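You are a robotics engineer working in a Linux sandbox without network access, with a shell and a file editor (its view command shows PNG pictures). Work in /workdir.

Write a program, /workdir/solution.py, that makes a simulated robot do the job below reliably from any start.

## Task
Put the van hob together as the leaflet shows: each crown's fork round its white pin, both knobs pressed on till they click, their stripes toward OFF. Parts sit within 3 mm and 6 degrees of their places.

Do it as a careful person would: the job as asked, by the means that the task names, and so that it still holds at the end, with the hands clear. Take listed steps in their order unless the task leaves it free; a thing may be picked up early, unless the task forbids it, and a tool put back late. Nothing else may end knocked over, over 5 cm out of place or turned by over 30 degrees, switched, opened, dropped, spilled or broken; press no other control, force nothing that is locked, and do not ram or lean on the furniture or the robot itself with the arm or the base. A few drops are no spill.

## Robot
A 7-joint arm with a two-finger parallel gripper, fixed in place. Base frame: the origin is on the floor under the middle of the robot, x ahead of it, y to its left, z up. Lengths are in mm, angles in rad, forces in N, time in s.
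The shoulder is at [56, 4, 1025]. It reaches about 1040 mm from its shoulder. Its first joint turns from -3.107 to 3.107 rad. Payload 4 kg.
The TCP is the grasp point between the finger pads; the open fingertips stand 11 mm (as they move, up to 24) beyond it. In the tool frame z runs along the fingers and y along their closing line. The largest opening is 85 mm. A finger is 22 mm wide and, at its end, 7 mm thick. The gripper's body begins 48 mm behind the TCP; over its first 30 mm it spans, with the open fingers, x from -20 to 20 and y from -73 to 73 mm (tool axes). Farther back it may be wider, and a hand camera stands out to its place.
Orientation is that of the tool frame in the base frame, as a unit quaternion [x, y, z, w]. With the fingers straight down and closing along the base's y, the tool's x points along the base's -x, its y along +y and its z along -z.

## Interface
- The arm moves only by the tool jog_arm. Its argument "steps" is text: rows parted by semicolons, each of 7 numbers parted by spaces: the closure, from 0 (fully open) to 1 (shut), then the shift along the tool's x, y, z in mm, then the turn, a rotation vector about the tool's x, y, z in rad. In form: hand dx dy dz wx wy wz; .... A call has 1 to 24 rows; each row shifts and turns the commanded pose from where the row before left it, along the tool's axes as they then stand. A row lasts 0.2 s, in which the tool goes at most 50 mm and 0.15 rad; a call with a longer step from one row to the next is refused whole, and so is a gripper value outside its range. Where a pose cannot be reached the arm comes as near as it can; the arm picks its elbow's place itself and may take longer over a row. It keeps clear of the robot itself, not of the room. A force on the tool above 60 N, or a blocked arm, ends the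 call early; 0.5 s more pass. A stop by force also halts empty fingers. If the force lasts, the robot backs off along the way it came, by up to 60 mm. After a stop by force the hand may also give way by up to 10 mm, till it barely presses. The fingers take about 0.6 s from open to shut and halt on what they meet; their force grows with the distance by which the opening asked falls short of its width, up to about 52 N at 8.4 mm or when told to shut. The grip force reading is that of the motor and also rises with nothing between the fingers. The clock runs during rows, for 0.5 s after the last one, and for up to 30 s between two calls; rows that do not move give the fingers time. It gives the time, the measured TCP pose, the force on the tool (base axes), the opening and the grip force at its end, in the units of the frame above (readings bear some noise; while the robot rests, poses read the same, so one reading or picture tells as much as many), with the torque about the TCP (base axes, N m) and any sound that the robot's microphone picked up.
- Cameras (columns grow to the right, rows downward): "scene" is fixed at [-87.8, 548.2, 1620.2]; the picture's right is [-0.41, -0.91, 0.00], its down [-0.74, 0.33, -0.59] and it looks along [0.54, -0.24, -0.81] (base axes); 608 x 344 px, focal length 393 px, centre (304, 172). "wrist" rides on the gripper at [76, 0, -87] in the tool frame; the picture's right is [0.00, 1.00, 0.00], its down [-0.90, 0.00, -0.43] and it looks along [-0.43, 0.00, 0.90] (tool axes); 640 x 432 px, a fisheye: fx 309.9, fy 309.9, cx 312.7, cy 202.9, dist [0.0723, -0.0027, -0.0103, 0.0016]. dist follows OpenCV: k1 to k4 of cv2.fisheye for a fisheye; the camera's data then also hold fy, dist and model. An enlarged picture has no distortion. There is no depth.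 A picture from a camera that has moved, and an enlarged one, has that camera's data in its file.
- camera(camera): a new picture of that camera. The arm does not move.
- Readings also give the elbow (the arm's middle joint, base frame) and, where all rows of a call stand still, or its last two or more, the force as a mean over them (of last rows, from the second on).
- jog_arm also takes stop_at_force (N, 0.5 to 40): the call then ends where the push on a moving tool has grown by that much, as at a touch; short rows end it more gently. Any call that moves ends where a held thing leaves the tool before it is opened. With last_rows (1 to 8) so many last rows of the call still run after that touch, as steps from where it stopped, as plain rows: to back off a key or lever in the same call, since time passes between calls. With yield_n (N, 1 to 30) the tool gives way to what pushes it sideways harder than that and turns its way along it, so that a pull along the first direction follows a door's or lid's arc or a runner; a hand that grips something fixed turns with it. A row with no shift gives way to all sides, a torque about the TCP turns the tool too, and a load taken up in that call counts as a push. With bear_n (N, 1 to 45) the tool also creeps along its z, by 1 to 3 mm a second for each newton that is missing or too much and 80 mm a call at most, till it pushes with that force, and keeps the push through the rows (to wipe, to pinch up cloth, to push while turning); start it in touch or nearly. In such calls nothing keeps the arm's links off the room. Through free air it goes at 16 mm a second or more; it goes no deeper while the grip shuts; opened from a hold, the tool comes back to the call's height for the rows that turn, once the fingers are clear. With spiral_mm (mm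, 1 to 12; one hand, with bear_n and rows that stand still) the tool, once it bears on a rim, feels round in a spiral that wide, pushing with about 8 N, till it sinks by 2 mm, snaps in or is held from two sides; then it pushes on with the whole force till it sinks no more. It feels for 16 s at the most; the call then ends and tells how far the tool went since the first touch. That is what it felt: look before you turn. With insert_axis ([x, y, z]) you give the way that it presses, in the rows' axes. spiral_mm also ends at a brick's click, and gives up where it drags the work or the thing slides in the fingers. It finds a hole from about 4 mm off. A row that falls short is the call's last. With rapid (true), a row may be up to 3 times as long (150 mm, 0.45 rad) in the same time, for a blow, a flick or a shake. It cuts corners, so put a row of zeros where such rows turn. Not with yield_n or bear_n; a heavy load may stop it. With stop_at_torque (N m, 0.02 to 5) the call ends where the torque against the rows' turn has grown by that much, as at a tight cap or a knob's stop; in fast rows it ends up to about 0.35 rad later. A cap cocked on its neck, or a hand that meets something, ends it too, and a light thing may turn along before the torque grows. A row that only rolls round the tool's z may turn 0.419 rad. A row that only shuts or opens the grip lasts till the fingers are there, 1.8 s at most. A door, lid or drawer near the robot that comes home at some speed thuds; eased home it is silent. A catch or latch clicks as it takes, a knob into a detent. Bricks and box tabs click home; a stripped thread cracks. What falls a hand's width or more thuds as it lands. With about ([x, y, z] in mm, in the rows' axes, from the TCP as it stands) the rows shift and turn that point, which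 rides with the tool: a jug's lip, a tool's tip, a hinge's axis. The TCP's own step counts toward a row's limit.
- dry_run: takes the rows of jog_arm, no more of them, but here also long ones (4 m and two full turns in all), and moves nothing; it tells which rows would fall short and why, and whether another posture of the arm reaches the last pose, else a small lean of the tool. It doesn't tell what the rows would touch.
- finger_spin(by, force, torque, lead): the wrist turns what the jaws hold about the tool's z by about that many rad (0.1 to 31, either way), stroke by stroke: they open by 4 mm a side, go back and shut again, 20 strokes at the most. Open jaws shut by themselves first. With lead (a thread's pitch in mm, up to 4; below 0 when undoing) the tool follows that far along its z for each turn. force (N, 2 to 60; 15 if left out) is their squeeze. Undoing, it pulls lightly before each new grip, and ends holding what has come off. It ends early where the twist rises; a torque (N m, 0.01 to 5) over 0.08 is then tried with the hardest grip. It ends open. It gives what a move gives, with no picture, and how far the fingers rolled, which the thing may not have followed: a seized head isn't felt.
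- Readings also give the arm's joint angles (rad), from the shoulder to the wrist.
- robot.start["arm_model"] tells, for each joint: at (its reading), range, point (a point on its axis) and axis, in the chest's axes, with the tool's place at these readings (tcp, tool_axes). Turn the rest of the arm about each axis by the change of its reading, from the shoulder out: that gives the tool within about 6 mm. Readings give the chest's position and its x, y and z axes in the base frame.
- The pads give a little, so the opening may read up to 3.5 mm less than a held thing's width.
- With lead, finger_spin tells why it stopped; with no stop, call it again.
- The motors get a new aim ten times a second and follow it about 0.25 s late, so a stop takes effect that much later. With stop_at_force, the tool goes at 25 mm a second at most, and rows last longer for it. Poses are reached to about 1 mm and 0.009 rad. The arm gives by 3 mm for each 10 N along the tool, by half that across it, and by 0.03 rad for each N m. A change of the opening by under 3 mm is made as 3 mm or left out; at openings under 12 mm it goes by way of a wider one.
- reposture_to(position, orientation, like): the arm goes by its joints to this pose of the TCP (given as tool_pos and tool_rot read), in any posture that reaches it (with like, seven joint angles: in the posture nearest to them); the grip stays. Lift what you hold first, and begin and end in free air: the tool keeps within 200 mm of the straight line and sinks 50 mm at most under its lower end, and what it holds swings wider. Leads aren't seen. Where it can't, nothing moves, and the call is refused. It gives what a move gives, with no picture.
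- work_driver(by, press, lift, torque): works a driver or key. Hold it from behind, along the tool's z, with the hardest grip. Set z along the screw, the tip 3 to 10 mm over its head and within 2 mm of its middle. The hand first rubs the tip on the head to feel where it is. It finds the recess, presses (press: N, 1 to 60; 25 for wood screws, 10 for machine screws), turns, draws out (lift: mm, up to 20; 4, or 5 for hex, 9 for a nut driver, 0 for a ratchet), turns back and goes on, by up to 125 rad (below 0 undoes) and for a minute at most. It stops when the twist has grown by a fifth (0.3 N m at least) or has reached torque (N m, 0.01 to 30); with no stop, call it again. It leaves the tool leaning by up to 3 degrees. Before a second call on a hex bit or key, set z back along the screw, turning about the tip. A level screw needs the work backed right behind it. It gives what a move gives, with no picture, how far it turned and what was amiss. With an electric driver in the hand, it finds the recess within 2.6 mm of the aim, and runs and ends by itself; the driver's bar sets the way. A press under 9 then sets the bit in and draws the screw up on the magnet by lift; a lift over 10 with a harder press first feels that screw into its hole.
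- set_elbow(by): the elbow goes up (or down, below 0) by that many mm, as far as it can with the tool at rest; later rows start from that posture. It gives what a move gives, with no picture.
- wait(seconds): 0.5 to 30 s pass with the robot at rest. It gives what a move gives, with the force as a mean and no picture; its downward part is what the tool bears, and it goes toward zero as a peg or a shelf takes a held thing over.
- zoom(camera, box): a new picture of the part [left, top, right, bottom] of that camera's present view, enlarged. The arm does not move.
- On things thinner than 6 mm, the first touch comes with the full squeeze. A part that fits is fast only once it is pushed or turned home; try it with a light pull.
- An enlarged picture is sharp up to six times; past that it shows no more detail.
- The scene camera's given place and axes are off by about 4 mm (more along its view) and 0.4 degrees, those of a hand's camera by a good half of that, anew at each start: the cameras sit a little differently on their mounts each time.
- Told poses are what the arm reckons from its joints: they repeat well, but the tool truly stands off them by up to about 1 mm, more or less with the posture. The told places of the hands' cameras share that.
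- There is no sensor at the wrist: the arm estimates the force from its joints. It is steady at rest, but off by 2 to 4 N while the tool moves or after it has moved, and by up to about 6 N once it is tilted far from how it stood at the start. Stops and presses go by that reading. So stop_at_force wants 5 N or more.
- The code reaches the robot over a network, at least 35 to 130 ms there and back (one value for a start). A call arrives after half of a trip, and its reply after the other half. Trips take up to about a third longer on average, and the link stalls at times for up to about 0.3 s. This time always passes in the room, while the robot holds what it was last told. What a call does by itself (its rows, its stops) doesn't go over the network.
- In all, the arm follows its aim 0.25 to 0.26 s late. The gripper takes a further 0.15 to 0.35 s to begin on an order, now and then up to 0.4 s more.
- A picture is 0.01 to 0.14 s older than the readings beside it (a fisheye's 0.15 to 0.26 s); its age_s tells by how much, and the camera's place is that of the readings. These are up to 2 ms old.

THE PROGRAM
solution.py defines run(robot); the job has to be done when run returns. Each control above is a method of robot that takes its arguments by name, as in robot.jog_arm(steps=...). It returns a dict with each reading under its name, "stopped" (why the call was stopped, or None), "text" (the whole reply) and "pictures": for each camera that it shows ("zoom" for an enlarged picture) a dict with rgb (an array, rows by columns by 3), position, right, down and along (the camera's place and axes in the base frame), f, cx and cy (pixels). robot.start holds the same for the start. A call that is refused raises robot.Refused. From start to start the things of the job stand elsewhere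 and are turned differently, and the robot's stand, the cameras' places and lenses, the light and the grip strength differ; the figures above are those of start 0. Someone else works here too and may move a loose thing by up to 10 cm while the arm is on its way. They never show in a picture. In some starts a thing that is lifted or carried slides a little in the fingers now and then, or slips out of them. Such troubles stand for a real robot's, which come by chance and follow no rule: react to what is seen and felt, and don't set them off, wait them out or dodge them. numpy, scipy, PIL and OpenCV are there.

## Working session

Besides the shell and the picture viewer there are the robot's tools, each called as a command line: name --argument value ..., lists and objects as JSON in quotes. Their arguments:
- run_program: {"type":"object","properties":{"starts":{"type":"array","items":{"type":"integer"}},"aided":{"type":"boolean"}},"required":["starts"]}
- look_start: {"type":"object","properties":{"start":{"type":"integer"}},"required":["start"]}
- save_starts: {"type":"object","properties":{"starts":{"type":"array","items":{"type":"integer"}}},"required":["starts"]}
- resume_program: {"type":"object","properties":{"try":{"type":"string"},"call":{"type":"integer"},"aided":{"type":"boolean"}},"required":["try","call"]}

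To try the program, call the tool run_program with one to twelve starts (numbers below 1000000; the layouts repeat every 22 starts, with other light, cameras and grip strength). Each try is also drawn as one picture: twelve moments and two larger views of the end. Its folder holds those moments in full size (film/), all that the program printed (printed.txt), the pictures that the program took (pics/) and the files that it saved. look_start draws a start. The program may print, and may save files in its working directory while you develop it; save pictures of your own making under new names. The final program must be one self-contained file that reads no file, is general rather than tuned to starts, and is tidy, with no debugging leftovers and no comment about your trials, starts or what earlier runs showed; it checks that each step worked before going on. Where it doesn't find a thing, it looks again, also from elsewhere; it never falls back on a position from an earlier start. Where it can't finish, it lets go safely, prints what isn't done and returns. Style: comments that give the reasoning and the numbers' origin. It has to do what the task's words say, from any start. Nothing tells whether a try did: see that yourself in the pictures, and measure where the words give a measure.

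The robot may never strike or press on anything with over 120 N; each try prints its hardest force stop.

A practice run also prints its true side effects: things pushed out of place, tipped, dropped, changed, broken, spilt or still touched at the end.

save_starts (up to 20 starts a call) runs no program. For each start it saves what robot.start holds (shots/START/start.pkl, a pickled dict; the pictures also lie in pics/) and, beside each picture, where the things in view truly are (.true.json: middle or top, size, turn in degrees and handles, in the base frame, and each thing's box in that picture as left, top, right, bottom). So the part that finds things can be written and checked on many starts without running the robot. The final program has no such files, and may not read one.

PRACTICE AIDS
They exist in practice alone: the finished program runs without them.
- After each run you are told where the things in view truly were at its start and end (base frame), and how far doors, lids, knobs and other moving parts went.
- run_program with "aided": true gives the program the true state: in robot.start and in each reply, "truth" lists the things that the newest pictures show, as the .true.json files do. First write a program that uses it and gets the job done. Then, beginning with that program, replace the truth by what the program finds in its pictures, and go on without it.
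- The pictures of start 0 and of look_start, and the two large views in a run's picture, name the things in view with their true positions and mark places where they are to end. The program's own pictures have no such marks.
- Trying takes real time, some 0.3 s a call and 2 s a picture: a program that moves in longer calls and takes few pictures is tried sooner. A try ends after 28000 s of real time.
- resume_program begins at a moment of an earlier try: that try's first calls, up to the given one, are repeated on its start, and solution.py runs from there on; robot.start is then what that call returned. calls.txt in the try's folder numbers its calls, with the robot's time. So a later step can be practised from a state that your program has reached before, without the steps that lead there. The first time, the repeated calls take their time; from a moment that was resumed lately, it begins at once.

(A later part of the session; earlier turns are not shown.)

run_program --starts '[5,8,10,12,13,14,15,16,17,18,19]'

```text
start 5: the program ran to its end; ended at 568 s after 399 calls; force stops 0; side effects: none; picture: runs/009_start5/film.png
truly, at the start (base frame, mm): large burner crown middle [687.0, -84.0, 750.0], turned 172.0 degrees; large burner lid middle [425.0, 125.0, 747.0], turned -118.0 degrees; small burner crown middle [363.0, 417.0, 750.0], turned 132.0 degrees; small burner lid middle [554.0, 12.0, 747.0], turned 131.0 degrees; pan support middle [426.0, 607.0, 764.0], turned -96.0 degrees; pan support middle [804.0, 67.0, 764.0], turned -84.0 degrees; hob knob middle [481.0, 77.0, 753.0], turned -36.0 degrees; hob knob middle [617.0, -29.0, 753.0], turned -26.0 degrees; van hob middle [534.0, 265.0, 771.0], turned -45.0 degrees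; hob leaflet middle [808.0, 406.0, 873.0], turned -46.0 degrees
truly, at the end (base frame, mm): large burner crown middle [484.0, 342.0, 793.0], turned -45.0 degrees; large burner lid middle [488.0, 347.0, 804.0], turned -148.0 degrees; small burner crown middle [612.0, 216.0, 793.0], turned -46.0 degrees; small burner lid middle [615.0, 219.0, 804.0], turned 56.0 degrees; pan support middle [615.0, 219.0, 798.0], turned -45.0 degrees; pan support middle [488.0, 347.0, 798.0], turned 45.0 degrees; hob knob middle [508.0, 183.0, 797.0], turned -45.0 degrees; hob knob middle [452.0, 240.0, 797.0], turned -45.0 degrees; van hob middle [534.0, 265.0, 771.0], turned -45.0 degrees
Trying again: the arm stopped: stopped in row 2: the held thing left the tool; the commanded pose is now the measured one.
Trying again: the pan support is not where it was.
The hob is together.

start 8: the program ran to its end; ended at 387 s after 251 calls; force stops 0; side effects: none; picture: runs/009_start8/film.png
truly, at the start (base frame, mm): large burner crown middle [668.0, -60.0, 750.0], turned 35.0 degrees; large burner lid middle [308.0, 343.0, 747.0], turned -31.0 degrees; small burner crown middle [199.0, 415.0, 750.0], turned -105.0 degrees; small burner lid middle [781.0, -109.0, 747.0], turned -31.0 degrees; pan support middle [380.0, 541.0, 764.0], turned 161.0 degrees; pan support middle [874.0, 93.0, 764.0], turned 76.0 degrees; hob knob middle [754.0, 26.0, 753.0], turned 45.0 degrees; hob knob middle [516.0, 107.0, 753.0], turned 167.0 degrees; van hob middle [605.0, 265.0, 771.0], turned -45.0 degrees
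truly, at the end (base frame, mm): large burner crown middle [555.0, 343.0, 793.0], turned -45.0 degrees; large burner lid middle [281.0, 274.0, 747.0], turned -17.0 degrees; small burner crown middle [682.0, 215.0, 793.0], turned -44.0 degrees; small burner lid middle [781.0, -109.0, 747.0], turned -31.0 degrees; pan support middle [380.0, 541.0, 764.0], turned 161.0 degrees; pan support middle [874.0, 93.0, 764.0], turned 76.0 degrees; hob knob middle [754.0, 26.0, 753.0], turned 45.0 degrees; hob knob middle [516.0, 107.0, 753.0], turned 167.0 degrees; terminal thumb nut middle [204.0, 574.0, 751.0], turned -45.0 degrees; terminal thumb nut middle [164.0, 614.0, 751.0], turned -45.0 degrees; terminal thumb nut middle [246.0, 617.0, 751.0], turned -45.0 degrees; copper cell link middle [106.0, 672.0, 746.0], turned -49.0 degrees
Trying again: the fingers closed to 32.4 mm, which is not the small crown.
Trying again: the arm stopped: stopped in row 3: the held thing left the tool; the commanded pose is now the measured one.
Trying again: the arm does not get to [-122.  132.  910.].
Trying again: the arm does not get to [-122.  132.  910.].
Trying again: the arm does not get to [-122.  132.  910.].
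Trying again: the arm does not get to [-122.  132.  910.].
Trying again: the arm does not get to [-122.  132.  910.].
Stopped: the large lid could not be fitted.
Not done: large lid, small lid, left pan support, right pan support, left knob, right knob.

start 10: the program ran to its end; ended at 553 s after 391 calls; force stops 0; side effects: none; picture: runs/009_start10/film.png
truly, at the start (base frame, mm): large burner crown middle [718.0, -52.0, 750.0], turned -22.0 degrees; large burner lid middle [278.0, 329.0, 747.0], turned 111.0 degrees; small burner crown middle [512.0, 129.0, 750.0], turned 71.0 degrees; small burner lid middle [825.0, -141.0, 747.0], turned -110.0 degrees; pan support middle [466.0, 498.0, 764.0], turned 173.0 degrees; pan support middle [863.0, 19.0, 764.0], turned 166.0 degrees; hob knob middle [435.0, 178.0, 753.0], turned 126.0 degrees; hob knob middle [614.0, 35.0, 753.0], turned -19.0 degrees
truly, at the end (base frame, mm): large burner crown middle [590.0, 307.0, 793.0], turned -45.0 degrees; large burner lid middle [594.0, 311.0, 804.0], turned 174.0 degrees; small burner crown middle [718.0, 180.0, 793.0], turned -44.0 degrees; small burner lid middle [722.0, 184.0, 804.0], turned -80.0 degrees; pan support middle [722.0, 185.0, 798.0], turned 135.0 degrees; pan support middle [595.0, 311.0, 798.0], turned 135.0 degrees; hob knob middle [558.0, 204.0, 797.0], turned -45.0 degrees; hob knob middle [615.0, 148.0, 797.0], turned -45.0 degrees; van hob middle [640.0, 230.0, 771.0], turned -45.0 degrees
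Trying again: the arm stopped: stopped in row 5: the held thing left the tool; the commanded pose is now the measured one.
The hob is together.

start 12: the program ran to its end; ended at 577 s after 411 calls; force stops 0; side effects: none; picture: runs/009_start12/film.png
truly, at the start (base frame, mm): large burner crown middle [731.0, -58.0, 750.0], turned -174.0 degrees; large burner lid middle [259.0, 452.0, 747.0], turned -10.0 degrees; small burner crown middle [140.0, 441.0, 750.0], turned -111.0 degrees; small burner lid middle [790.0, 14.0, 747.0], turned 3.0 degrees; pan support middle [363.0, 616.0, 764.0], turned -50.0 degrees; pan support middle [853.0, 165.0, 764.0], turned 106.0 degrees; hob knob middle [194.0, 350.0, 753.0], turned -139.0 degrees; hob knob middle [408.0, 125.0, 753.0], turned 144.0 degrees; van hob middle [534.0, 265.0, 771.0], turned -45.0 degrees
truly, at the end (base frame, mm): large burner crown middle [484.0, 343.0, 793.0], turned -46.0 degrees; large burner lid middle [488.0, 347.0, 804.0], turned 65.0 degrees; small burner crown middle [611.0, 216.0, 793.0], turned -46.0 degrees; small burner lid middle [615.0, 219.0, 804.0], turned 17.0 degrees; pan support middle [487.0, 347.0, 798.0], turned -45.0 degrees; pan support middle [616.0, 220.0, 798.0], turned -135.0 degrees; hob knob middle [508.0, 183.0, 797.0], turned -45.0 degrees; hob knob middle [452.0, 240.0, 797.0], turned -45.0 degrees; van hob middle [534.0, 265.0, 771.0], turned -45.0 degrees
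Trying again: the large crown is not where it was.
Trying again: the arm stopped: stopped in row 2: the held thing left the tool; the commanded pose is now the measured one.
The hob is together.

start 13: the program ran to its end; ended at 473 s after 352 calls; force stops 0; side effects: none; picture: runs/009_start13/film.png
truly, at the start (base frame, mm): large burner crown middle [716.0, -58.0, 750.0], turned 139.0 degrees; large burner lid middle [181.0, 424.0, 747.0], turned -120.0 degrees; small burner crown middle [279.0, 249.0, 750.0], turned 11.0 degrees; small burner lid middle [690.0, 64.0, 747.0], turned 70.0 degrees; pan support middle [358.0, 516.0, 764.0], turned 100.0 degrees; pan support middle [855.0, 115.0, 764.0], turned 144.0 degrees; hob knob middle [278.0, 386.0, 753.0], turned -67.0 degrees; hob knob middle [547.0, -17.0, 753.0], turned -67.0 degrees; van hob middle [534.0, 265.0, 771.0], turned -45.0 degrees
truly, at the end (base frame, mm): large burner crown middle [484.0, 343.0, 793.0], turned -46.0 degrees; large burner lid middle [488.0, 347.0, 804.0], turned 165.0 degrees; small burner crown middle [612.0, 215.0, 793.0], turned -44.0 degrees; small burner lid middle [616.0, 219.0, 804.0], turned 115.0 degrees; pan support middle [488.0, 347.0, 798.0], turned 45.0 degrees; pan support middle [615.0, 219.0, 798.0], turned -135.0 degrees; hob knob middle [508.0, 183.0, 797.0], turned -45.0 degrees; hob knob middle [452.0, 240.0, 797.0], turned -45.0 degrees; van hob middle [534.0, 265.0, 771.0], turned -45.0 degrees
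The hob is together.

start 14: the program ran to its end; ended at 494 s after 354 calls; force stops 0; side effects: none; picture: runs/009_start14/film.png
truly, at the start (base frame, mm): large burner crown middle [783.0, 111.0, 750.0], turned 16.0 degrees; large burner lid middle [211.0, 446.0, 747.0], turned -106.0 degrees; small burner crown middle [354.0, 289.0, 750.0], turned 66.0 degrees; small burner lid middle [691.0, -23.0, 747.0], turned -116.0 degrees; pan support middle [343.0, 617.0, 764.0], turned -46.0 degrees; pan support middle [910.0, 169.0, 764.0], turned -133.0 degrees; hob knob middle [346.0, 425.0, 753.0], turned -111.0 degrees; hob knob middle [786.0, -36.0, 753.0], turned 82.0 degrees; van hob middle [569.0, 301.0, 771.0], turned -45.0 degrees
truly, at the end (base frame, mm): large burner crown middle [520.0, 379.0, 793.0], turned -44.0 degrees; large burner lid middle [524.0, 382.0, 804.0], turned -62.0 degrees; small burner crown middle [647.0, 251.0, 793.0], turned -46.0 degrees; small burner lid middle [652.0, 255.0, 804.0], turned -102.0 degrees; pan support middle [523.0, 382.0, 798.0], turned -135.0 degrees; pan support middle [652.0, 255.0, 798.0], turned -45.0 degrees; hob knob middle [544.0, 219.0, 797.0], turned -45.0 degrees; hob knob middle [487.0, 275.0, 797.0], turned -45.0 degrees; van hob middle [569.0, 301.0, 771.0], turned -45.0 degrees
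The hob is together.

start 15: the program ran to its end; ended at 536 s after 396 calls; force stops 0; side effects: none; picture: runs/009_start15/film.png
truly, at the start (base frame, mm): large burner crown middle [651.0, -18.0, 750.0], turned 15.0 degrees; large burner lid middle [112.0, 549.0, 747.0], turned 11.0 degrees; small burner crown middle [249.0, 389.0, 750.0], turned -15.0 degrees; small burner lid middle [526.0, 19.0, 747.0], turned 149.0 degrees; pan support middle [358.0, 613.0, 764.0], turned 65.0 degrees; pan support middle [780.0, 136.0, 764.0], turned 124.0 degrees; hob knob middle [360.0, 257.0, 753.0], turned 147.0 degrees; hob knob middle [428.0, 198.0, 753.0], turned -154.0 degrees
truly, at the end (base frame, mm): large burner crown middle [484.0, 413.0, 793.0], turned -46.0 degrees; large burner lid middle [488.0, 417.0, 804.0], turned -79.0 degrees; small burner crown middle [611.0, 286.0, 793.0], turned -44.0 degrees; small burner lid middle [615.0, 290.0, 804.0], turned 108.0 degrees; pan support middle [488.0, 418.0, 798.0], turned 45.0 degrees; pan support middle [616.0, 291.0, 798.0], turned 135.0 degrees; hob knob middle [452.0, 311.0, 797.0], turned -44.0 degrees; hob knob middle [508.0, 254.0, 797.0], turned -45.0 degrees; van hob middle [534.0, 336.0, 771.0], turned -45.0 degrees
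Trying again: the arm stopped: stopped in row 6: the held thing left the tool; the commanded pose is now the measured one.
Trying again: the pan support is not where it was.
The hob is together.

start 16: the program ran to its end; ended at 541 s after 372 calls; force stops 0; side effects: none; picture: runs/009_start16/film.png
truly, at the start (base frame, mm): large burner crown middle [595.0, 91.0, 750.0], turned -36.0 degrees; large burner lid middle [318.0, 423.0, 747.0], turned 5.0 degrees; small burner crown middle [265.0, 511.0, 750.0], turned 134.0 degrees; small burner lid middle [782.0, -97.0, 747.0], turned 15.0 degrees; pan support middle [410.0, 587.0, 764.0], turned 103.0 degrees; pan support middle [869.0, 132.0, 764.0], turned -98.0 degrees; hob knob middle [534.0, 180.0, 753.0], turned 178.0 degrees; hob knob middle [363.0, 319.0, 753.0], turned 94.0 degrees; van hob middle [605.0, 336.0, 771.0], turned -45.0 degrees
truly, at the end (base frame, mm): large burner crown middle [555.0, 414.0, 793.0], turned -46.0 degrees; large burner lid middle [559.0, 418.0, 804.0], turned 66.0 degrees; small burner crown middle [682.0, 286.0, 793.0], turned -44.0 degrees; small burner lid middle [686.0, 290.0, 804.0], turned 60.0 degrees; pan support middle [687.0, 290.0, 798.0], turned 45.0 degrees; pan support middle [560.0, 417.0, 798.0], turned -135.0 degrees; hob knob middle [523.0, 310.0, 797.0], turned -45.0 degrees; hob knob middle [579.0, 254.0, 797.0], turned -45.0 degrees; van hob middle [605.0, 336.0, 771.0], turned -45.0 degrees
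Trying again: the pan support is not where it was.
The hob is together.

start 17: the program ran to its end; ended at 494 s after 351 calls; force stops 0; side effects: none; picture: runs/009_start17/film.png
truly, at the start (base frame, mm): large burner crown middle [678.0, 117.0, 750.0], turned 111.0 degrees; large burner lid middle [125.0, 484.0, 747.0], turned -159.0 degrees; small burner crown middle [247.0, 483.0, 750.0], turned -111.0 degrees; small burner lid middle [784.0, 69.0, 747.0], turned 107.0 degrees; pan support middle [368.0, 662.0, 764.0], turned 68.0 degrees; pan support middle [839.0, 224.0, 764.0], turned -112.0 degrees; hob knob middle [353.0, 238.0, 753.0], turned 152.0 degrees; hob knob middle [650.0, 24.0, 753.0], turned -33.0 degrees
truly, at the end (base frame, mm): large burner crown middle [484.0, 414.0, 793.0], turned -46.0 degrees; large burner lid middle [488.0, 417.0, 804.0], turned -125.0 degrees; small burner crown middle [611.0, 286.0, 793.0], turned -44.0 degrees; small burner lid middle [615.0, 290.0, 804.0], turned 133.0 degrees; pan support middle [616.0, 291.0, 798.0], turned 45.0 degrees; pan support middle [489.0, 417.0, 798.0], turned -135.0 degrees; hob knob middle [452.0, 311.0, 797.0], turned -45.0 degrees; hob knob middle [508.0, 254.0, 797.0], turned -45.0 degrees; van hob middle [534.0, 336.0, 771.0], turned -45.0 degrees
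The hob is together.

start 18: the program ran to its end; ended at 458 s after 344 calls; force stops 0; side effects: none; picture: runs/009_start18/film.png
truly, at the start (base frame, mm): large burner crown middle [693.0, -26.0, 750.0], turned 14.0 degrees; large burner lid middle [186.0, 550.0, 747.0], turned -51.0 degrees; small burner crown middle [216.0, 413.0, 750.0], turned -31.0 degrees; small burner lid middle [583.0, 49.0, 747.0], turned 80.0 degrees; pan support middle [327.0, 612.0, 764.0], turned -51.0 degrees; pan support middle [742.0, 108.0, 764.0], turned 131.0 degrees; hob knob middle [509.0, 133.0, 753.0], turned 161.0 degrees; hob knob middle [484.0, 68.0, 753.0], turned 60.0 degrees; van hob middle [534.0, 336.0, 771.0], turned -45.0 degrees; terminal thumb nut middle [133.0, 645.0, 751.0], turned -45.0 degrees
truly, at the end (base frame, mm): large burner crown middle [484.0, 413.0, 793.0], turned -45.0 degrees; large burner lid middle [488.0, 418.0, 804.0], turned -36.0 degrees; small burner crown middle [611.0, 286.0, 793.0], turned -46.0 degrees; small burner lid middle [615.0, 290.0, 804.0], turned 50.0 degrees; pan support middle [615.0, 291.0, 798.0], turned -135.0 degrees; pan support middle [488.0, 417.0, 798.0], turned 135.0 degrees; hob knob middle [452.0, 310.0, 797.0], turned -45.0 degrees; hob knob middle [508.0, 254.0, 797.0], turned -45.0 degrees; van hob middle [534.0, 336.0, 771.0], turned -45.0 degrees
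The hob is together.

start 19: the program ran to its end; ended at 527 s after 381 calls; force stops 0; side effects: none; picture: runs/009_start19/film.png
truly, at the start (base frame, mm): large burner crown middle [419.0, 249.0, 750.0], turned 120.0 degrees; large burner lid middle [176.0, 488.0, 747.0], turned -130.0 degrees; small burner crown middle [352.0, 426.0, 750.0], turned -141.0 degrees; small burner lid middle [705.0, 54.0, 747.0], turned 166.0 degrees; pan support middle [380.0, 618.0, 764.0], turned 180.0 degrees; pan support middle [950.0, 181.0, 764.0], turned -27.0 degrees; hob knob middle [558.0, 160.0, 753.0], turned 123.0 degrees; hob knob middle [772.0, 20.0, 753.0], turned 168.0 degrees
truly, at the end (base frame, mm): large burner crown middle [555.0, 413.0, 793.0], turned -44.0 degrees; large burner lid middle [559.0, 418.0, 804.0], turned -101.0 degrees; small burner crown middle [682.0, 286.0, 793.0], turned -45.0 degrees; small burner lid middle [686.0, 290.0, 804.0], turned -164.0 degrees; pan support middle [559.0, 418.0, 798.0], turned 135.0 degrees; pan support middle [686.0, 290.0, 798.0], turned 45.0 degrees; hob knob middle [523.0, 311.0, 797.0], turned -45.0 degrees; hob knob middle [579.0, 254.0, 797.0], turned -45.0 degrees; van hob middle [605.0, 336.0, 771.0], turned -45.0 degrees
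Trying again: the large crown is not where it was.
The hob is together.
```

```bash
cd /workdir && ls && wc -l src/*.py dev/*.py && cat src/a_head.py src/b_shapes.py
```

```text
__pycache__
dev
pics
runs
shots
solution.py
src
start0
   79 src/a_head.py
  175 src/b_shapes.py
  212 src/c_vision.py
  135 src/d_arm.py
   47 src/e_eye.py
   95 src/f_find.py
  103 src/g_bench.py
  257 src/h_job.py
   54 dev/base0.py
   22 dev/dbg.py
   22 dev/env.py
   70 dev/exp1.py
   38 dev/exp2.py
   26 dev/kin.py
   25 dev/m1.py
   41 dev/m2.py
   33 dev/m3.py
   51 dev/m4.py
   26 dev/m5.py
   10 dev/mont.py
   76 dev/shim.py
   12 dev/show.py
   16 dev/t1.py
    6 dev/t2.py
   40 dev/t3.py
   26 dev/t4.py
   17 dev/t5.py
   13 dev/t6.py
   37 dev/t7.py
   28 dev/t8.py
   20 dev/v1.py
 1812 total
"""Put the van hob together: crowns, lids, pan supports, knobs (the leaflet's order).

Every part is handled the same way: find it, grip it, see how it lies in the fingers, see its seat
from the same spot, lower it by feel, let go and look whether it sits right.
Lengths are in mm; angles are in degrees unless they are called rad. A pose is a 4x4 matrix.
"""
import functools
import itertools
import re

import cv2
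import numpy as np
from scipy.ndimage import gaussian_filter1d, maximum_filter
from scipy.optimize import least_squares
from scipy.spatial import cKDTree
from scipy.spatial.transform import Rotation


class Trouble(Exception):
    """A step did not work; the text says what was seen or felt."""


# ---------------------------------------------------------------------------------------- poses

def pose(place=(0, 0, 0), axes=None):
    T = np.eye(4)
    T[:3, 3] = place
    if axes is not None:
        T[:3, :3] = axes
    return T


def turn(axis, angle):
    return pose(axes=Rotation.from_euler(axis, angle, degrees=True).as_matrix())


def flat(x, y, z, yaw):
    return pose((x, y, z)) @ turn('z', yaw)


def nudge(d):
    """The pose for a shift d[:3] and a rotation vector d[3:] (degrees)."""
    return pose(d[:3], Rotation.from_rotvec(np.radians(d[3:])).as_matrix())


def offset(A, B):
    """The six numbers d with A @ nudge(d) = B."""
    D = inv(A) @ B
    return np.r_[D[:3, 3], np.degrees(Rotation.from_matrix(D[:3, :3]).as_rotvec())]


def inv(T):
    return pose(-T[:3, :3].T @ T[:3, 3], T[:3, :3].T)


def carry(T, points):
    return np.asarray(points, float) @ T[:3, :3].T + T[:3, 3]


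def lifted(T, by):
    return pose((0, 0, by)) @ T


def yaw_of(T):
    return np.degrees(np.arctan2(T[1, 0], T[0, 0]))


def lean_of(T):
    return np.degrees(np.arccos(np.clip(T[2, 2], -1, 1)))


def wrap(angle, period=360.0):
    return (angle + period / 2) % period - period / 2


def hand_pose(place, heading, tilt):
    """Fingers down, the camera toward `heading`, the fingertips swung that way by `tilt`."""
    return flat(*place, heading) @ turn('x', 180) @ turn('y', tilt)


# --------------------------------------------------------------------------------------- shapes

def circle(r, z, x=0.0, y=0.0, n=32):
    a = np.arange(n) * 2 * np.pi / n
    return np.c_[x + r * np.cos(a), y + r * np.sin(a), np.full(n, float(z))]


def lathe(*profile, x=0.0, y=0.0, n=32):
    """A convex round body from (radius, height) pairs."""
    return np.vstack([circle(r, z, x, y, n) for r, z in profile])


def block(xs, ys, zs, bevel=0.0):
    corners = np.array(list(itertools.product(xs, ys, zs)), float)
    if not bevel:
        return corners
    inward = np.sign(corners.mean(0) - corners) * bevel
    return np.vstack([corners + inward * (1 - axis) for axis in np.eye(3)])


class Shape:
    """What a camera can see of a thing: the outline of its convex `solids`, and `marks`, which are
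    closed anticlockwise lines on its upper faces. A sign tells which side of an edge is the
    brighter: +1 outside, -1 inside, 0 either."""

    def __init__(self, solids, sign, marks=()):
        self.solids, self.sign, self.marks = solids, sign, marks

    def at(self, T):
        return [carry(T, s) for s in self.solids]


# All sizes below were measured on enlarged pictures. A part's origin is the middle of its
# underside, with z up and x toward its fork, its stripe or one of its bars.

def crown_shape(r, spigot, bore):
    # The prongs' sides mirror the table, so only their top faces show.
    prongs = [block((r - 2, r + 11.1), (3.2 * s, 5.8 * s), (11.8, 12.7)) for s in (-1, 1)]
    return Shape([lathe((r, 9), (r, 20)), lathe((spigot - 1, 0), (spigot, 1), (spigot, 9))] + prongs, 0,
                 [(circle(r, 20), 0), (circle(bore, 20), 0)])


def lid_shape(r, spigot):
    return Shape([lathe((r, 6), (r, 12), (r - 2, 14)), lathe((spigot, 0), (spigot, 6))], 1,
                 [(circle(r - 2, 14), 0)])


def knob_shape():
    stripe = np.array([[2.1, -1.5, 26.1], [16, -1.5, 26.1], [16, 1.5, 26.1], [2.1, 1.5, 26.1]])
    return Shape([lathe((18, 0), (18, 12)), block((-17.2, 17.2), (-6, 6), (11, 26), 1.8)], 1, [(stripe, -1)])


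def support_shape():
    hoop = np.array([circle(r, z, n=40) for r in (64, 68) for z in (10, 15)])
    solids = [hoop[:, [k, (k + 1) % 40]].reshape(-1, 3) for k in range(40)]
    for quarter in (turn('z', 90 * k) for k in range(4)):
        solids.append(carry(quarter, lathe((1.8, 0), (3, 1.5), (3, 41), x=66, n=12)))
        solids.append(carry(quarter, block((22, 68.5), (-2, 2), (40, 49), 0.8)))
    return Shape(solids, 1)


# The hob's origin lies midway between the burners, level with the eight black grommets that take
# the supports' legs; x runs to the small burner and y from the knobs to the back.
HOB_HEIGHT = 42.4
HOB_BOX = block((-190, 190), (-135, 85), (-HOB_HEIGHT, -2.4))
GROMMETS = np.array([(x + dx, dy, 0) for x in (-90, 90)
                     for dx in (-46.67, 46.67) for dy in (-46.67, 46.67)])
SPINDLES = np.array([(-40, -101, 0), (40, -101, 0)], float)
HOB = Shape([lathe((7.5, 0), (7.5, -0.4), x=x, y=y, n=24) for x, y, _ in GROMMETS], 1)


def fingertip(gap):
    """How far the fingertips stand beyond the TCP: they swing on 57.5 mm links."""
    return np.sqrt(57.5 ** 2 - (gap / 2 - 5.7) ** 2) - 33.3


def hand_solids(gap):
    """The gripper in the tool frame, a little oversize: palm, pads, finger backs and links."""
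    tip, y = fingertip(gap), gap / 2
    solids = [block((-20, 20), (-40, 40), (-80, -52)), block((-38, 38), (-45, 45), (-140, -74))]
    for s in (-1, 1):
        def slab(x, inner, outer, *zs):
            return block((-x, x), (s * inner, s * outer), zs)
        solids += [slab(11.3, y - 0.2, y + 7.5, tip - 38, tip + 0.3),
                   np.vstack([slab(8, y + 1, y + 9, tip - 5), slab(10, y + 1, y + 17, tip - 39, tip - 22)]),
                   np.vstack([slab(20, y + 1, y + 13, tip - 38), slab(20, 6, 22, -64)]),
                   np.vstack([slab(15, y + 1, y + 32, tip - 42, tip - 52), slab(15, 30, 72, -72)])]
    return solids



class Grip:
    """A way to hold a part where it is `width` thick, with the fingertips at `tip` in its frame.
    An upright hand reaches only some 720 mm out, so far parts need a tilted or twisted one;
    `cost` prefers the plainest. `take` and `hold` are tool poses in the part's frame."""

    def __init__(self, cost, width, tip, heading, tilt, twist=0):
        self.cost, self.width, self.opening = cost, width, width + 12
        self.hold = hand_pose(tip, heading, tilt) @ pose((0, 0, -fingertip(width)))
        # A twisted hand leans round a fin or bar, which then squares itself between the fingers.
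        self.take = pose(tip) @ turn('x', twist) @ inv(pose(tip)) @ self.hold


def corner(tilt):
    """How far the lower corner of a tilted finger, 22 mm wide, lies under the middle of its tip."""
    return 11 * abs(np.sin(np.radians(tilt)))


class Kind:
    """A kind of part. It fits in a cylinder of `radius` and `height`, looks the same every `period`
    degrees (0: all round) and starts to enter its seat `entry` mm above it. From above it shows
    the round edges `rings` (radius, height)."""

    def __init__(self, name, shape, radius, height, period, entry, rings, grips):
        self.name, self.shape, self.radius, self.height = name, shape, radius, height
        self.period, self.entry, self.rings = period, entry, rings
        self.grips = sorted(grips, key=lambda grip: grip.cost)
        self.turns = [turn('z', a) for a in range(0, 360, period or 15)]

    def spread(self, shift, height, lean):
        return shift, shift, height, lean, lean, 5 if self.period else 0.01


def crown(name, r, spigot, bore):
    # The rim grips as if it had twelve sides, with a corner at the fork. Its flats, 15 and 45
    # degrees from there, hold it from turning and keep the fork clear of the fingers.
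    tilts = range(-15, 36, 5)
    grips = [Grip(abs(aside) / 60 + abs(tilt - 15) / 30, 2 * r * np.cos(np.pi / 12), (0, 0, 10), side + aside, tilt)
             for side in (0, 180) for aside in (-45, -15, 15, 45) for tilt in tilts]
    # Close beside something there may be room only for a grip along the fork.
    grips += [Grip(3 + abs(tilt) / 30, 2 * r + 11, (5.5, 0, 3.5 + corner(tilt)), side, tilt)
              for side in (-90, 90) for tilt in tilts if abs(tilt) <= 20]
    return Kind(name, crown_shape(r, spigot, bore), r + 11, 20, 360, 10.2, [(r, 20), (bore, 20)], grips)


def lid(name, r, spigot):
    # The rim lies only 6 to 12 mm over the table.
    grips = [Grip(abs(tilt - 15) / 20, 2 * r, (0, 0, max(5.5, 2 + corner(tilt))), 0, tilt) for tilt in range(0, 36, 5)]
    return Kind(name, lid_shape(r, spigot), r, 14, 0, 6, [(r, 10)], grips)


def support():
    # By a bar near its inner end, where the support balances best and the fingers still miss the lid.
    grips = [Grip(abs(tilt - 20) / 30 + abs(twist) / 4, 4, (-35, 0, 38), 0, tilt, twist)
             for tilt in range(10, 56, 5) for twist in range(-20, 21, 4)]
    return Kind('pan support', support_shape(), 69, 49, 90, 8.7, [(64, 12.5), (68.5, 12.5)], grips)


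def knob():
    # By the fin, with the fingertips just over the skirt, on which they can bear to push it home;
    # by the skirt itself where there is no room for that.
    tilts = range(-20, 21, 5)
    grips = [Grip(abs(tilt) / 10 + abs(twist) / 4, 12, (0, 0, 13 + corner(tilt) + abs(twist) / 10), side, tilt, twist)
             for side in (0, 180) for tilt in tilts for twist in range(-12, 13, 4)]
    grips += [Grip(5 + abs(tilt) / 10, 36, (0, 0, 3 + corner(tilt)), side, tilt)
              for side in range(0, 360, 15) for tilt in tilts]
    return Kind('knob', knob_shape(), 18, 26, 360, 11, [(18, 8)], grips)


LARGE_CROWN, SMALL_CROWN = crown('large crown', 27, 18.3, 12.9), crown('small crown', 21, 14, 9.9)
LARGE_LID, SMALL_LID = lid('large lid', 28, 11), lid('small lid', 22, 8)
SUPPORT, KNOB = support(), knob()
KINDS = LARGE_CROWN, SMALL_CROWN, LARGE_LID, SMALL_LID, SUPPORT, KNOB

# The leaflet's steps, with each part's seat in the hob's frame. The pins stand in front of the
# burners (-y), the grommets diagonally round them, and the OFF marks behind the spindles (+y).
STEPS = [('large crown', LARGE_CROWN, flat(-90, 0, 0.8, -90)),
         ('small crown', SMALL_CROWN, flat(90, 0, 0.8, -90)),
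         ('large lid', LARGE_LID, flat(-90, 0, 14.3, 0)),
         ('small lid', SMALL_LID, flat(90, 0, 14.3, 0)),
         ('left pan support', SUPPORT, flat(-90, 0, -8.8, 45)),
         ('right pan support', SUPPORT, flat(90, 0, -8.8, 45)),
         ('left knob', KNOB, flat(-40, -101, 1.7, 90)),
         ('right knob', KNOB, flat(40, -101, 1.7, 90))]
```

```bash
cd /workdir && cat src/c_vision.py src/d_arm.py src/e_eye.py
```

```text
# --------------------------------------------------------------------------------------- vision

class View:
    """One picture with its camera. `mount` corrects the camera's told pose, in its own axes."""

    def __init__(self, pic, mount):
        self.rgb = np.asarray(pic['rgb'], np.float32)
        axes = Rotation.from_matrix(np.c_[pic['right'], pic['down'], pic['along']]).as_matrix()
        self.told = pose(pic['position'], axes)
        self.camera = self.told @ mount
        self.f, self.centre = pic['f'], np.array([pic['cx'], pic['cy']]) - 0.5
        self.dist = pic.get('dist')
        self.hidden = np.zeros(self.rgb.shape[:2], np.uint8)
        self._slopes = {}

    def project(self, points, camera=None):
        Q = carry(inv(self.camera if camera is None else camera), points)
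        if self.dist is None:
            return self.centre + self.f * Q[..., :2] / np.maximum(Q[..., 2:], 1.0)
        r = np.hypot(Q[..., 0], Q[..., 1]) + 1e-9
        return self.centre + self.f * Q[..., :2] * (self._bend(np.arctan2(r, Q[..., 2])) / r)[..., None]

    def _bend(self, a):
        a = np.minimum(a, 1.6)
        return a * np.polyval([*self.dist[::-1], 1.0], a * a)

    def rays(self, uv):
        q = (np.asarray(uv, float) - self.centre) / self.f
        r = np.linalg.norm(q, axis=-1, keepdims=True) + 1e-9
        grid = np.linspace(0, 1.5, 300)
        a = np.arctan(r) if self.dist is None else np.interp(r, self._bend(grid), grid)
        return np.concatenate([q / r * np.sin(a), np.cos(a)], -1) @ self.camera[:3, :3].T

    def on_plane(self, uv, z):
        d = self.rays(uv)
        return self.camera[:3, 3] + d * (z - self.camera[2, 3]) / np.minimum(d[..., 2:], -0.05)

    def scale(self, point):
        """Pixels per mm at a point."""
        return self.f / np.linalg.norm(point - self.camera[:3, 3])

    def read(self, image, uv, outside=0.0):
        grid = np.asarray(uv, np.float32).reshape(-1, 2)
        rows = -(-len(grid) // 1000)     # cv2.remap takes no long single row
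        grid = np.resize(grid, (rows, 1000, 2))
        got = cv2.remap(image, grid, None, cv2.INTER_LINEAR, borderValue=(outside,) * 4)
        return got.reshape(rows * 1000, -1)[:uv.size // 2].reshape(uv.shape[:-1] + image.shape[2:])

    def clear(self, uv):
        """Which of these pixels lie in the picture and are not hidden."""
        return self.read(self.hidden, uv, 255) == 0

    def cover(self, solids, grow=0):
        mask = np.zeros_like(self.hidden)
        for s in solids:
            hull = cv2.convexHull(np.clip(self.project(s), -8000, 8000).astype(np.float32))
            cv2.fillConvexPoly(mask, np.round(hull * 16).astype(np.int32), 255, shift=4)
        if grow:
            mask = cv2.dilate(mask, cv2.getStructuringElement(cv2.MORPH_ELLIPSE, (2 * grow + 1,) * 2))
        return mask

    def hide(self, solids, grow=4):
        self.hidden |= self.cover(solids, grow)

    def slopes(self, blur):
        """The colours' change per pixel to the right and down, and their local mean."""
        if blur not in self._slopes:
            soft = cv2.GaussianBlur(self.rgb, (0, 0), blur)
            self._slopes[blur] = [cv2.Sobel(soft, -1, 1, 0) / 8, cv2.Sobel(soft, -1, 0, 1) / 8, soft]
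        return self._slopes[blur]

    def contrast(self, uv, normal, sign, blur):
        """Height of the step across the edge at uv, and that height as a share of the brightness.
        A step along the edge, or one the wrong way round, counts against it."""
        gx, gy, soft = (self.read(image, uv) for image in self.slopes(blur))
        nx, ny = normal[..., :1], normal[..., 1:]
        across, along = gx * nx + gy * ny, gy * nx - gx * ny
        step = np.where(sign == 0, np.abs(across).mean(-1), sign * across.mean(-1))
        step = (step - 0.7 * np.abs(along).mean(-1)) * blur * 2.5    # 2.5 = sqrt(2 pi)
        return step, step / (soft.mean(-1) + 30)


def edge_points(view, shape, T, count=260):
    """Points on the shape's visible edges (its own frame), with their pixel normals and signs."""
    outline = view.cover(shape.at(T))
    loops = [(s[cv2.convexHull(view.project(carry(T, s)).astype(np.float32), returnPoints=False)[:, 0]],
              shape.sign, True) for s in shape.solids]
    loops += [(line, sign, False) for line, sign in shape.marks]
    points, normals, signs = [], [], []
    for line, sign, outer in loops:
        uv = view.project(carry(T, line))
        side = np.roll(uv, -1, 0) - uv
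        length = np.linalg.norm(side, axis=1) + 1e-9
        start = np.r_[0, np.cumsum(length)]
        s = np.arange(1.0, start[-1], 2.0)
        k = np.searchsorted(start, s) - 1
        part = ((s - start[k]) / length[k])[:, None]
        hand = np.sign(np.sum(uv[:, 0] * side[:, 1] - uv[:, 1] * side[:, 0]))
        normal = hand * side[k][:, ::-1] * (1, -1) / length[k, None]
        at = uv[k] + part * side[k]
        seen = view.clear(at)
        if outer and len(at):
            seen &= (view.read(outline, at + 2 * normal) < 128) & (view.read(outline, at + 5 * normal) < 128)
        points.append((line[k] + part * (np.roll(line, -1, 0) - line)[k])[seen])
        normals.append(normal[seen])
        signs.append(np.full(seen.sum(), sign))
    points, normals, signs = np.vstack(points), np.vstack(normals), np.concatenate(signs)
    keep = np.linspace(0, len(points) - 1, min(count, len(points))).astype(int)
    return points[keep], normals[keep], signs[keep]


def edge_scores(view, edges, poses, slack):
    """For each pose, how clearly (0 to 1) the picture shows each edge point to within `slack` mm."""
    points, normals, signs = edges
    blur = float(np.clip(round(0.5 * slack * view.scale(poses[0, :3, 3])), 1, 8))
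    uv = view.project(np.einsum('kij,nj->kni', poses[:, :3, :3], points) + poses[:, None, :3, 3])
    return np.clip(view.contrast(uv, normals, signs, blur)[1] / 0.35, 0, 1) * view.clear(uv)


def best_shift(view, shape, T, shifts, slack):
    """The score and the pose for that shift of T whose edges the picture shows best."""
    edges = edge_points(view, shape, T, 160)
    if len(edges[0]) < 20:
        return 0.0, T
    scores = edge_scores(view, edges, shifts @ T, slack).mean(1)
    return scores.max(), shifts[scores.argmax()] @ T


def best_turn(view, shape, T, span, stay):
    """The score and the pose for the best turn of T about its own axis, by up to `span` either way;
    each degree costs `stay`. Only edges that move across themselves count (fork, stripe, bars):
    among all the round ones they would weigh too little to tell one prong from the other."""
    fine = np.arange(-5, 5.1, 0.5)
    turns = np.array([turn('z', a) for a in fine])
    best = 0.0, T
    for angle in range(5 - span, span, 10):
        middle = T @ turn('z', angle)
        points, normals, signs = edge_points(view, shape, middle, 1000)
        motion = view.project(carry(middle @ turn('z', 1), points)) - view.project(carry(middle, points))
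        telling = np.abs((motion * normals).sum(1)) > 0.5 * np.linalg.norm(motion, axis=1)
        if telling.sum() > 10:
            scores = edge_scores(view, (points[telling], normals[telling], signs[telling]), middle @ turns, 0.5)
            scores = scores.sum(1) / (telling.sum() + 15) - stay * np.abs(angle + fine)  # 15: few match by chance
            best = max(best, (scores.max(), middle @ turns[scores.argmax()]), key=lambda b: b[0])
    return best


class Fit:
    """A pose refined on a picture's edges. `match` is the share of visible edge points that found
    their edge; `points`, `pixels` and `normals` are those pairs."""

    def __init__(self, view, shape, T, spread, reach=2.0, prior=None, count=300):
        # `spread` is the doubt in each of the six numbers of nudge(), about `prior`.
        prior = T if prior is None else prior
        self.pose, self.match, self.points = T, 0.0, np.zeros((0, 3))
        per_mm = view.scale(T[:3, 3])
        close = max(0.2 * per_mm, 0.7)      # an edge within 0.2 mm, or 0.7 px, counts as found
        for width in np.maximum(reach * per_mm * np.array([1, 0.5, 0.25, 0]), 3 * close):
            points, normals, signs = edge_points(view, shape, self.pose, count)
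            if len(points) < 20:
                self.match = 0.0
                return
            base = view.project(carry(self.pose, points))
            peaks, strength = self._peaks(view, base, normals, signs, width)
            for tolerance in np.geomspace(max(width / 2, close), max(width / 5, close / 1.5), 4):
                moved = ((view.project(carry(self.pose, points)) - base) * normals).sum(1)
                worth = strength / (1 + ((peaks - moved[:, None]) / tolerance) ** 2)
                pick = np.arange(len(points)), worth.argmax(1)
                miss = peaks[pick] - moved
                weight = strength[pick] / (1 + (miss / tolerance) ** 2) ** 2 / tolerance ** 2
                self._step(view, points, normals, miss, weight, prior, spread)
        found = (strength[pick] > 0) & (np.abs(miss) < close)
        self.match = found.mean()
        self.points, self.normals = points[found], normals[found]
        self.pixels = (base + peaks[pick][:, None] * normals)[found]
        self.found, self.tried = found, points

    @staticmethod
    def _peaks(view, base, normals, signs, width):
        """Steps in brightness along each normal: how far out they lie, and their weight (0 to 1)."""
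        s = np.arange(-width - 1, width + 1.1, 0.5)
        uv = base[:, None] + s[None, :, None] * normals[:, None]
        step, share = view.contrast(uv, normals[:, None], signs[:, None], 1.0)
        step = gaussian_filter1d(step, 1.0, axis=1)
        left, mid, right = step[:, :-2], step[:, 1:-1], step[:, 2:]
        top = (mid > left) & (mid >= right) & (share[:, 1:-1] > 0.045) & view.clear(uv[:, 1:-1])
        where = s[1:-1] + 0.25 * (left - right) / np.minimum(left - 2 * mid + right, -1e-6)
        # Grain makes small steps everywhere; one far weaker than its neighbour is not the edge.
        top &= mid > 0.2 * mid.max(1, keepdims=True)
        return np.where(top, where, 1e3), np.clip(share[:, 1:-1] / 0.3, 0, 1) * top

    def _step(self, view, points, normals, miss, weight, prior, spread):
        now = view.project(carry(self.pose, points))
        J = np.array([((view.project(carry(self.pose @ nudge(d), points)) - now) * normals).sum(1)
                      for d in 0.01 * np.eye(6)]).T / 0.01
        hold = np.diag(1 / np.square(spread))
        weight = weight * 0.25              # neighbouring points err alike, so they count less
        A = J.T @ (J * weight[:, None]) + hold
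        self.doubt = np.sqrt(np.diag(np.linalg.inv(A)))
        d = np.linalg.solve(A, J.T @ (weight * miss) + hold @ offset(self.pose, prior))
        self.pose = self.pose @ nudge(d)



def locate(view, shape, guesses, span, spread, axes=np.eye(3)[:2]):
    """The best fit near any of the guessed poses, each tried up to `span` along two axes."""
    pitch = max(span / 6, 1.5)
    steps = np.arange(-span, span + 0.1, pitch)
    shifts = np.array([pose(np.array(d) @ axes) for d in itertools.product(steps, steps)])
    ranked = sorted((best_shift(view, shape, T, shifts, pitch) for T in guesses), key=lambda s: -s[0])
    return max((Fit(view, shape, T, spread, reach=1.5 * pitch) for _, T in ranked[:3]), key=lambda f: f.match)

# ------------------------------------------------------------------------------------------ arm

class Arm:
    """Moves and readings. Rows are relative, so every move is planned from the measured pose."""

    def __init__(self, robot):
        self.robot, self.reply, self.closure, self.clicks = robot, robot.start, 0.0, 0
        model = robot.start['arm_model']
        chest = pose(robot.start['chest position'], np.array(robot.start['chest axes']).T)
        joint = carry(chest, model['point'])
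        self.shoulder = np.array([joint[0, 0], joint[0, 1], joint[1, 2]])
        self.upper, self.fore, self.hand = np.linalg.norm(
            np.diff([joint[1], joint[3], joint[5], carry(chest, model['tcp'])], axis=0), axis=1)

    @property
    def pose(self):
        return pose(self.reply['tool_pos'], Rotation.from_quat(self.reply['tool_rot']).as_matrix())

    @property
    def gap(self):
        return self.reply['finger_gap']

    @property
    def push(self):
        """The upward force on the tool."""
        return self.reply['force'][2]

    def call(self, control, **arguments):
        self.reply = getattr(self.robot, control)(**arguments)
        self.clicks += bool(re.search(r'heard:.*(snap|click)', self.reply['text']))
        return self.reply['stopped']

    def bearing(self, point):
        return np.degrees(np.arctan2(point[1] - self.shoulder[1], point[0] - self.shoulder[0]))

    def wrist(self, T):
        return T[:3, 3] - self.hand * T[:3, 2] - self.shoulder

    def joints(self, T):
        """The joint angles (rad) for a tool pose with the elbow straight up; None if out of reach."""
        w = self.wrist(T)
        a, b, d = self.upper, self.fore, np.linalg.norm(w)
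        if not a - b + 1 < d < a + b:
            return None
        swing = np.arctan2(w[1], w[0])
        lift = np.arctan2(np.hypot(w[0], w[1]), w[2]) - np.arccos((a * a + d * d - b * b) / (2 * a * d))
        elbow = np.arccos((d * d - a * a - b * b) / (2 * a * b))
        M = Rotation.from_euler('ZY', (swing, lift + elbow)).as_matrix().T @ T[:3, :3] @ np.diag([-1, -1, 1])
        roll, bend, spin = np.arctan2(M[1, 2], M[0, 2]), np.arccos(M[2, 2]), np.arctan2(M[2, 1], -M[2, 0])
        return np.array([swing, lift, 0, elbow, -roll, bend, -spin])

    def strain(self, T):
        """0 for an easy pose, more near a joint's end or a singular posture, inf beyond them."""
        q = self.joints(T)
        if q is None or not (0.3 < q[3] < 2.45 and 0.2 < q[5] < 1.98 and abs(q[4]) < 2.2):
            return np.inf
        over = (0.7 - q[3], q[3] - 2.2, 0.55 - q[5], q[5] - 1.8, abs(q[4]) - 1.3, abs(q[6]) - 2.7)
        return 5 * sum(max(0, x) for x in over)

    def within_reach(self, T):
        """T, drawn in toward the shoulder if the arm would be at full stretch there."""
        w = self.wrist(T)
        room = np.sqrt(max((self.upper + self.fore - 9) ** 2 - w[2] ** 2, 0))
        share = min(room / np.hypot(w[0], w[1]), 1.0)
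        return pose((*(w[:2] * (share - 1)), 0)) @ T

    def follow(self, path, **options):
        """Runs through these poses, one a row. Gives the reason if the robot stopped early."""
        rows = []
        for A, B in zip([self.pose] + list(path), path):
            d = offset(A, B)
            rows.append('%.4f %.3f %.3f %.3f %.5f %.5f %.5f' % (self.closure, *d[:3], *np.radians(d[3:])))
        for k in range(0, len(rows), 24):
            stopped = self.call('jog_arm', steps='; '.join(rows[k:k + 24]), **options)
            if stopped:
                return stopped
        return None

    def line(self, goal, step=40.0, **options):
        """Straight to the goal. The hand turns the way that keeps the last joint off its ends."""
        start = self.pose
        spin = wrap(yaw_of(goal) - yaw_of(start))
        q = self.joints(goal)
        if q is not None and abs(spin) > 20:
            now = self.reply['joint angles'][6]
            wanted = np.degrees(q[6] - now) + wrap(self.bearing(goal[:3, 3]) - self.bearing(start[:3, 3]))
            spin += 360 * round((wanted - spin) / 360)
        rest = Rotation.from_matrix(start[:3, :3].T @ turn('z', -spin)[:3, :3] @ goal[:3, :3]).as_rotvec()
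        way = goal[:3, 3] - start[:3, 3]
        # A row may turn 0.15 rad; the first and the last row are half steps, to start and stop softly.
        n = int(max(np.linalg.norm(way) / step, (np.radians(abs(spin)) + np.linalg.norm(rest)) / 0.14)) + 1
        shares = np.r_[(np.arange(n) + 0.5) / n, 1.0]
        path = [pose(start[:3, 3] + s * way) @ turn('z', s * spin)
                @ pose(axes=start[:3, :3] @ Rotation.from_rotvec(s * rest).as_matrix()) for s in shares]
        return self.follow([self.within_reach(T) for T in path], **options)

    def move(self, goal):
        """A move through free air, which has to arrive."""
        for _ in range(3):
            stopped = self.line(goal)
            if stopped:
                raise Trouble('the arm stopped: ' + stopped)
            short = offset(self.within_reach(goal), self.pose)
            if np.linalg.norm(short[:3]) < 6 and np.linalg.norm(short[3:]) < 2:
                return
            self.call('set_elbow', by=300)
        raise Trouble('the arm does not get to %s' % goal[:3, 3].round())

    def unwind(self, bearing):
        """Draws the hand up and in, and there takes the elbow-up posture, looking out along
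        `bearing`. Long jogs let the elbow drift, and the joints then meet their ends unforeseen."""
        def home(bearing):
            return flat(*self.shoulder, bearing) @ hand_pose((400, 0, 75), 0, 35)
        near = home(self.bearing(self.pose[:3, 3]))[:3, 3]
        self.line(self.within_reach(lifted(self.pose, np.clip(near[2] - self.pose[2, 3], 0, 150))))
        self.line(pose(near, self.pose[:3, :3]))
        T = home(bearing)
        try:
            self.call('reposture_to', position=list(T[:3, 3]), like=list(self.joints(T)),
                      orientation=list(Rotation.from_matrix(T[:3, :3]).as_quat()))
        except self.robot.Refused:
            self.move(T)

    def grip(self, closure):
        self.closure = float(np.clip(closure, 0, 1))
        self.follow([self.pose] * 3)

    def open_to(self, gap):
        self.grip(1 - gap / 85.0)

    def rest(self):
        """Lets the arm settle: a picture is up to 0.26 s older than the pose told with it."""
        self.call('wait', seconds=0.5)



class Eye:
    """The wrist camera. Whatever the fingers cover is marked as hidden in its pictures."""

    def __init__(self, arm):
        self.arm, self.mount = arm, np.eye(4)
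        self.lens = View(arm.robot.start['pictures']['wrist'], self.mount)
        self.on_tool = inv(arm.pose) @ self.lens.told

    def _view(self, picture):
        view = View(picture, self.mount)
        view.hide([carry(self.arm.pose, s) for s in hand_solids(self.arm.gap)])
        return view

    def wide(self):
        self.arm.rest()
        return self._view(self.arm.robot.camera(camera='wrist')['pictures']['wrist'])

    def zoom(self, point, radius):
        """An enlarged picture of what lies within `radius` of a point."""
        self.arm.rest()
        camera = self.arm.pose @ self.on_tool @ self.mount
        size = np.array(self.lens.hidden.shape[::-1])
        half = min(self.lens.f * np.arctan(radius / np.linalg.norm(point - camera[:3, 3])), size[1] / 2)
        middle = np.clip(self.lens.project(point, camera), half, size - half)
        box = [int(round(x)) for x in (*(middle - half), *(middle + half))]
        return self._view(self.arm.robot.zoom(camera='wrist', box=box)['pictures']['zoom'])

    def aim(self, point, distance, heading, tilt):
        """The tool pose that shows the point 10 degrees above the picture's middle, clear of the fingers."""
        T = hand_pose((0, 0, 0), heading, tilt)
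        return pose(point - carry(T @ self.on_tool @ turn('x', 10), (0, 0, distance))) @ T

    def calibrate(self, looks, hob):
        """Solves for the camera's true seat on its mount and for the hob's pose together, from
        (view, fit) pairs of the hob. Gives that pose."""
        def misses(d):
            out = [d[:3] / 3.0, d[3:6] / 0.4, d[9:11] / 0.15]   # the mount's stated error; a level hob
            for view, fit in looks:
                uv = view.project(carry(hob @ nudge(d[6:]), fit.points), view.told @ nudge(d[:6]))
                miss = ((uv - fit.pixels) * fit.normals).sum(1) / view.scale(hob[:3, 3])
                out.append(miss / 0.1 / np.sqrt(len(miss)))     # each view is good to about 0.1 mm
            return np.concatenate(out)
        d = least_squares(misses, np.zeros(12)).x
        self.mount = nudge(d[:6])
        return hob @ nudge(d[6:])
```

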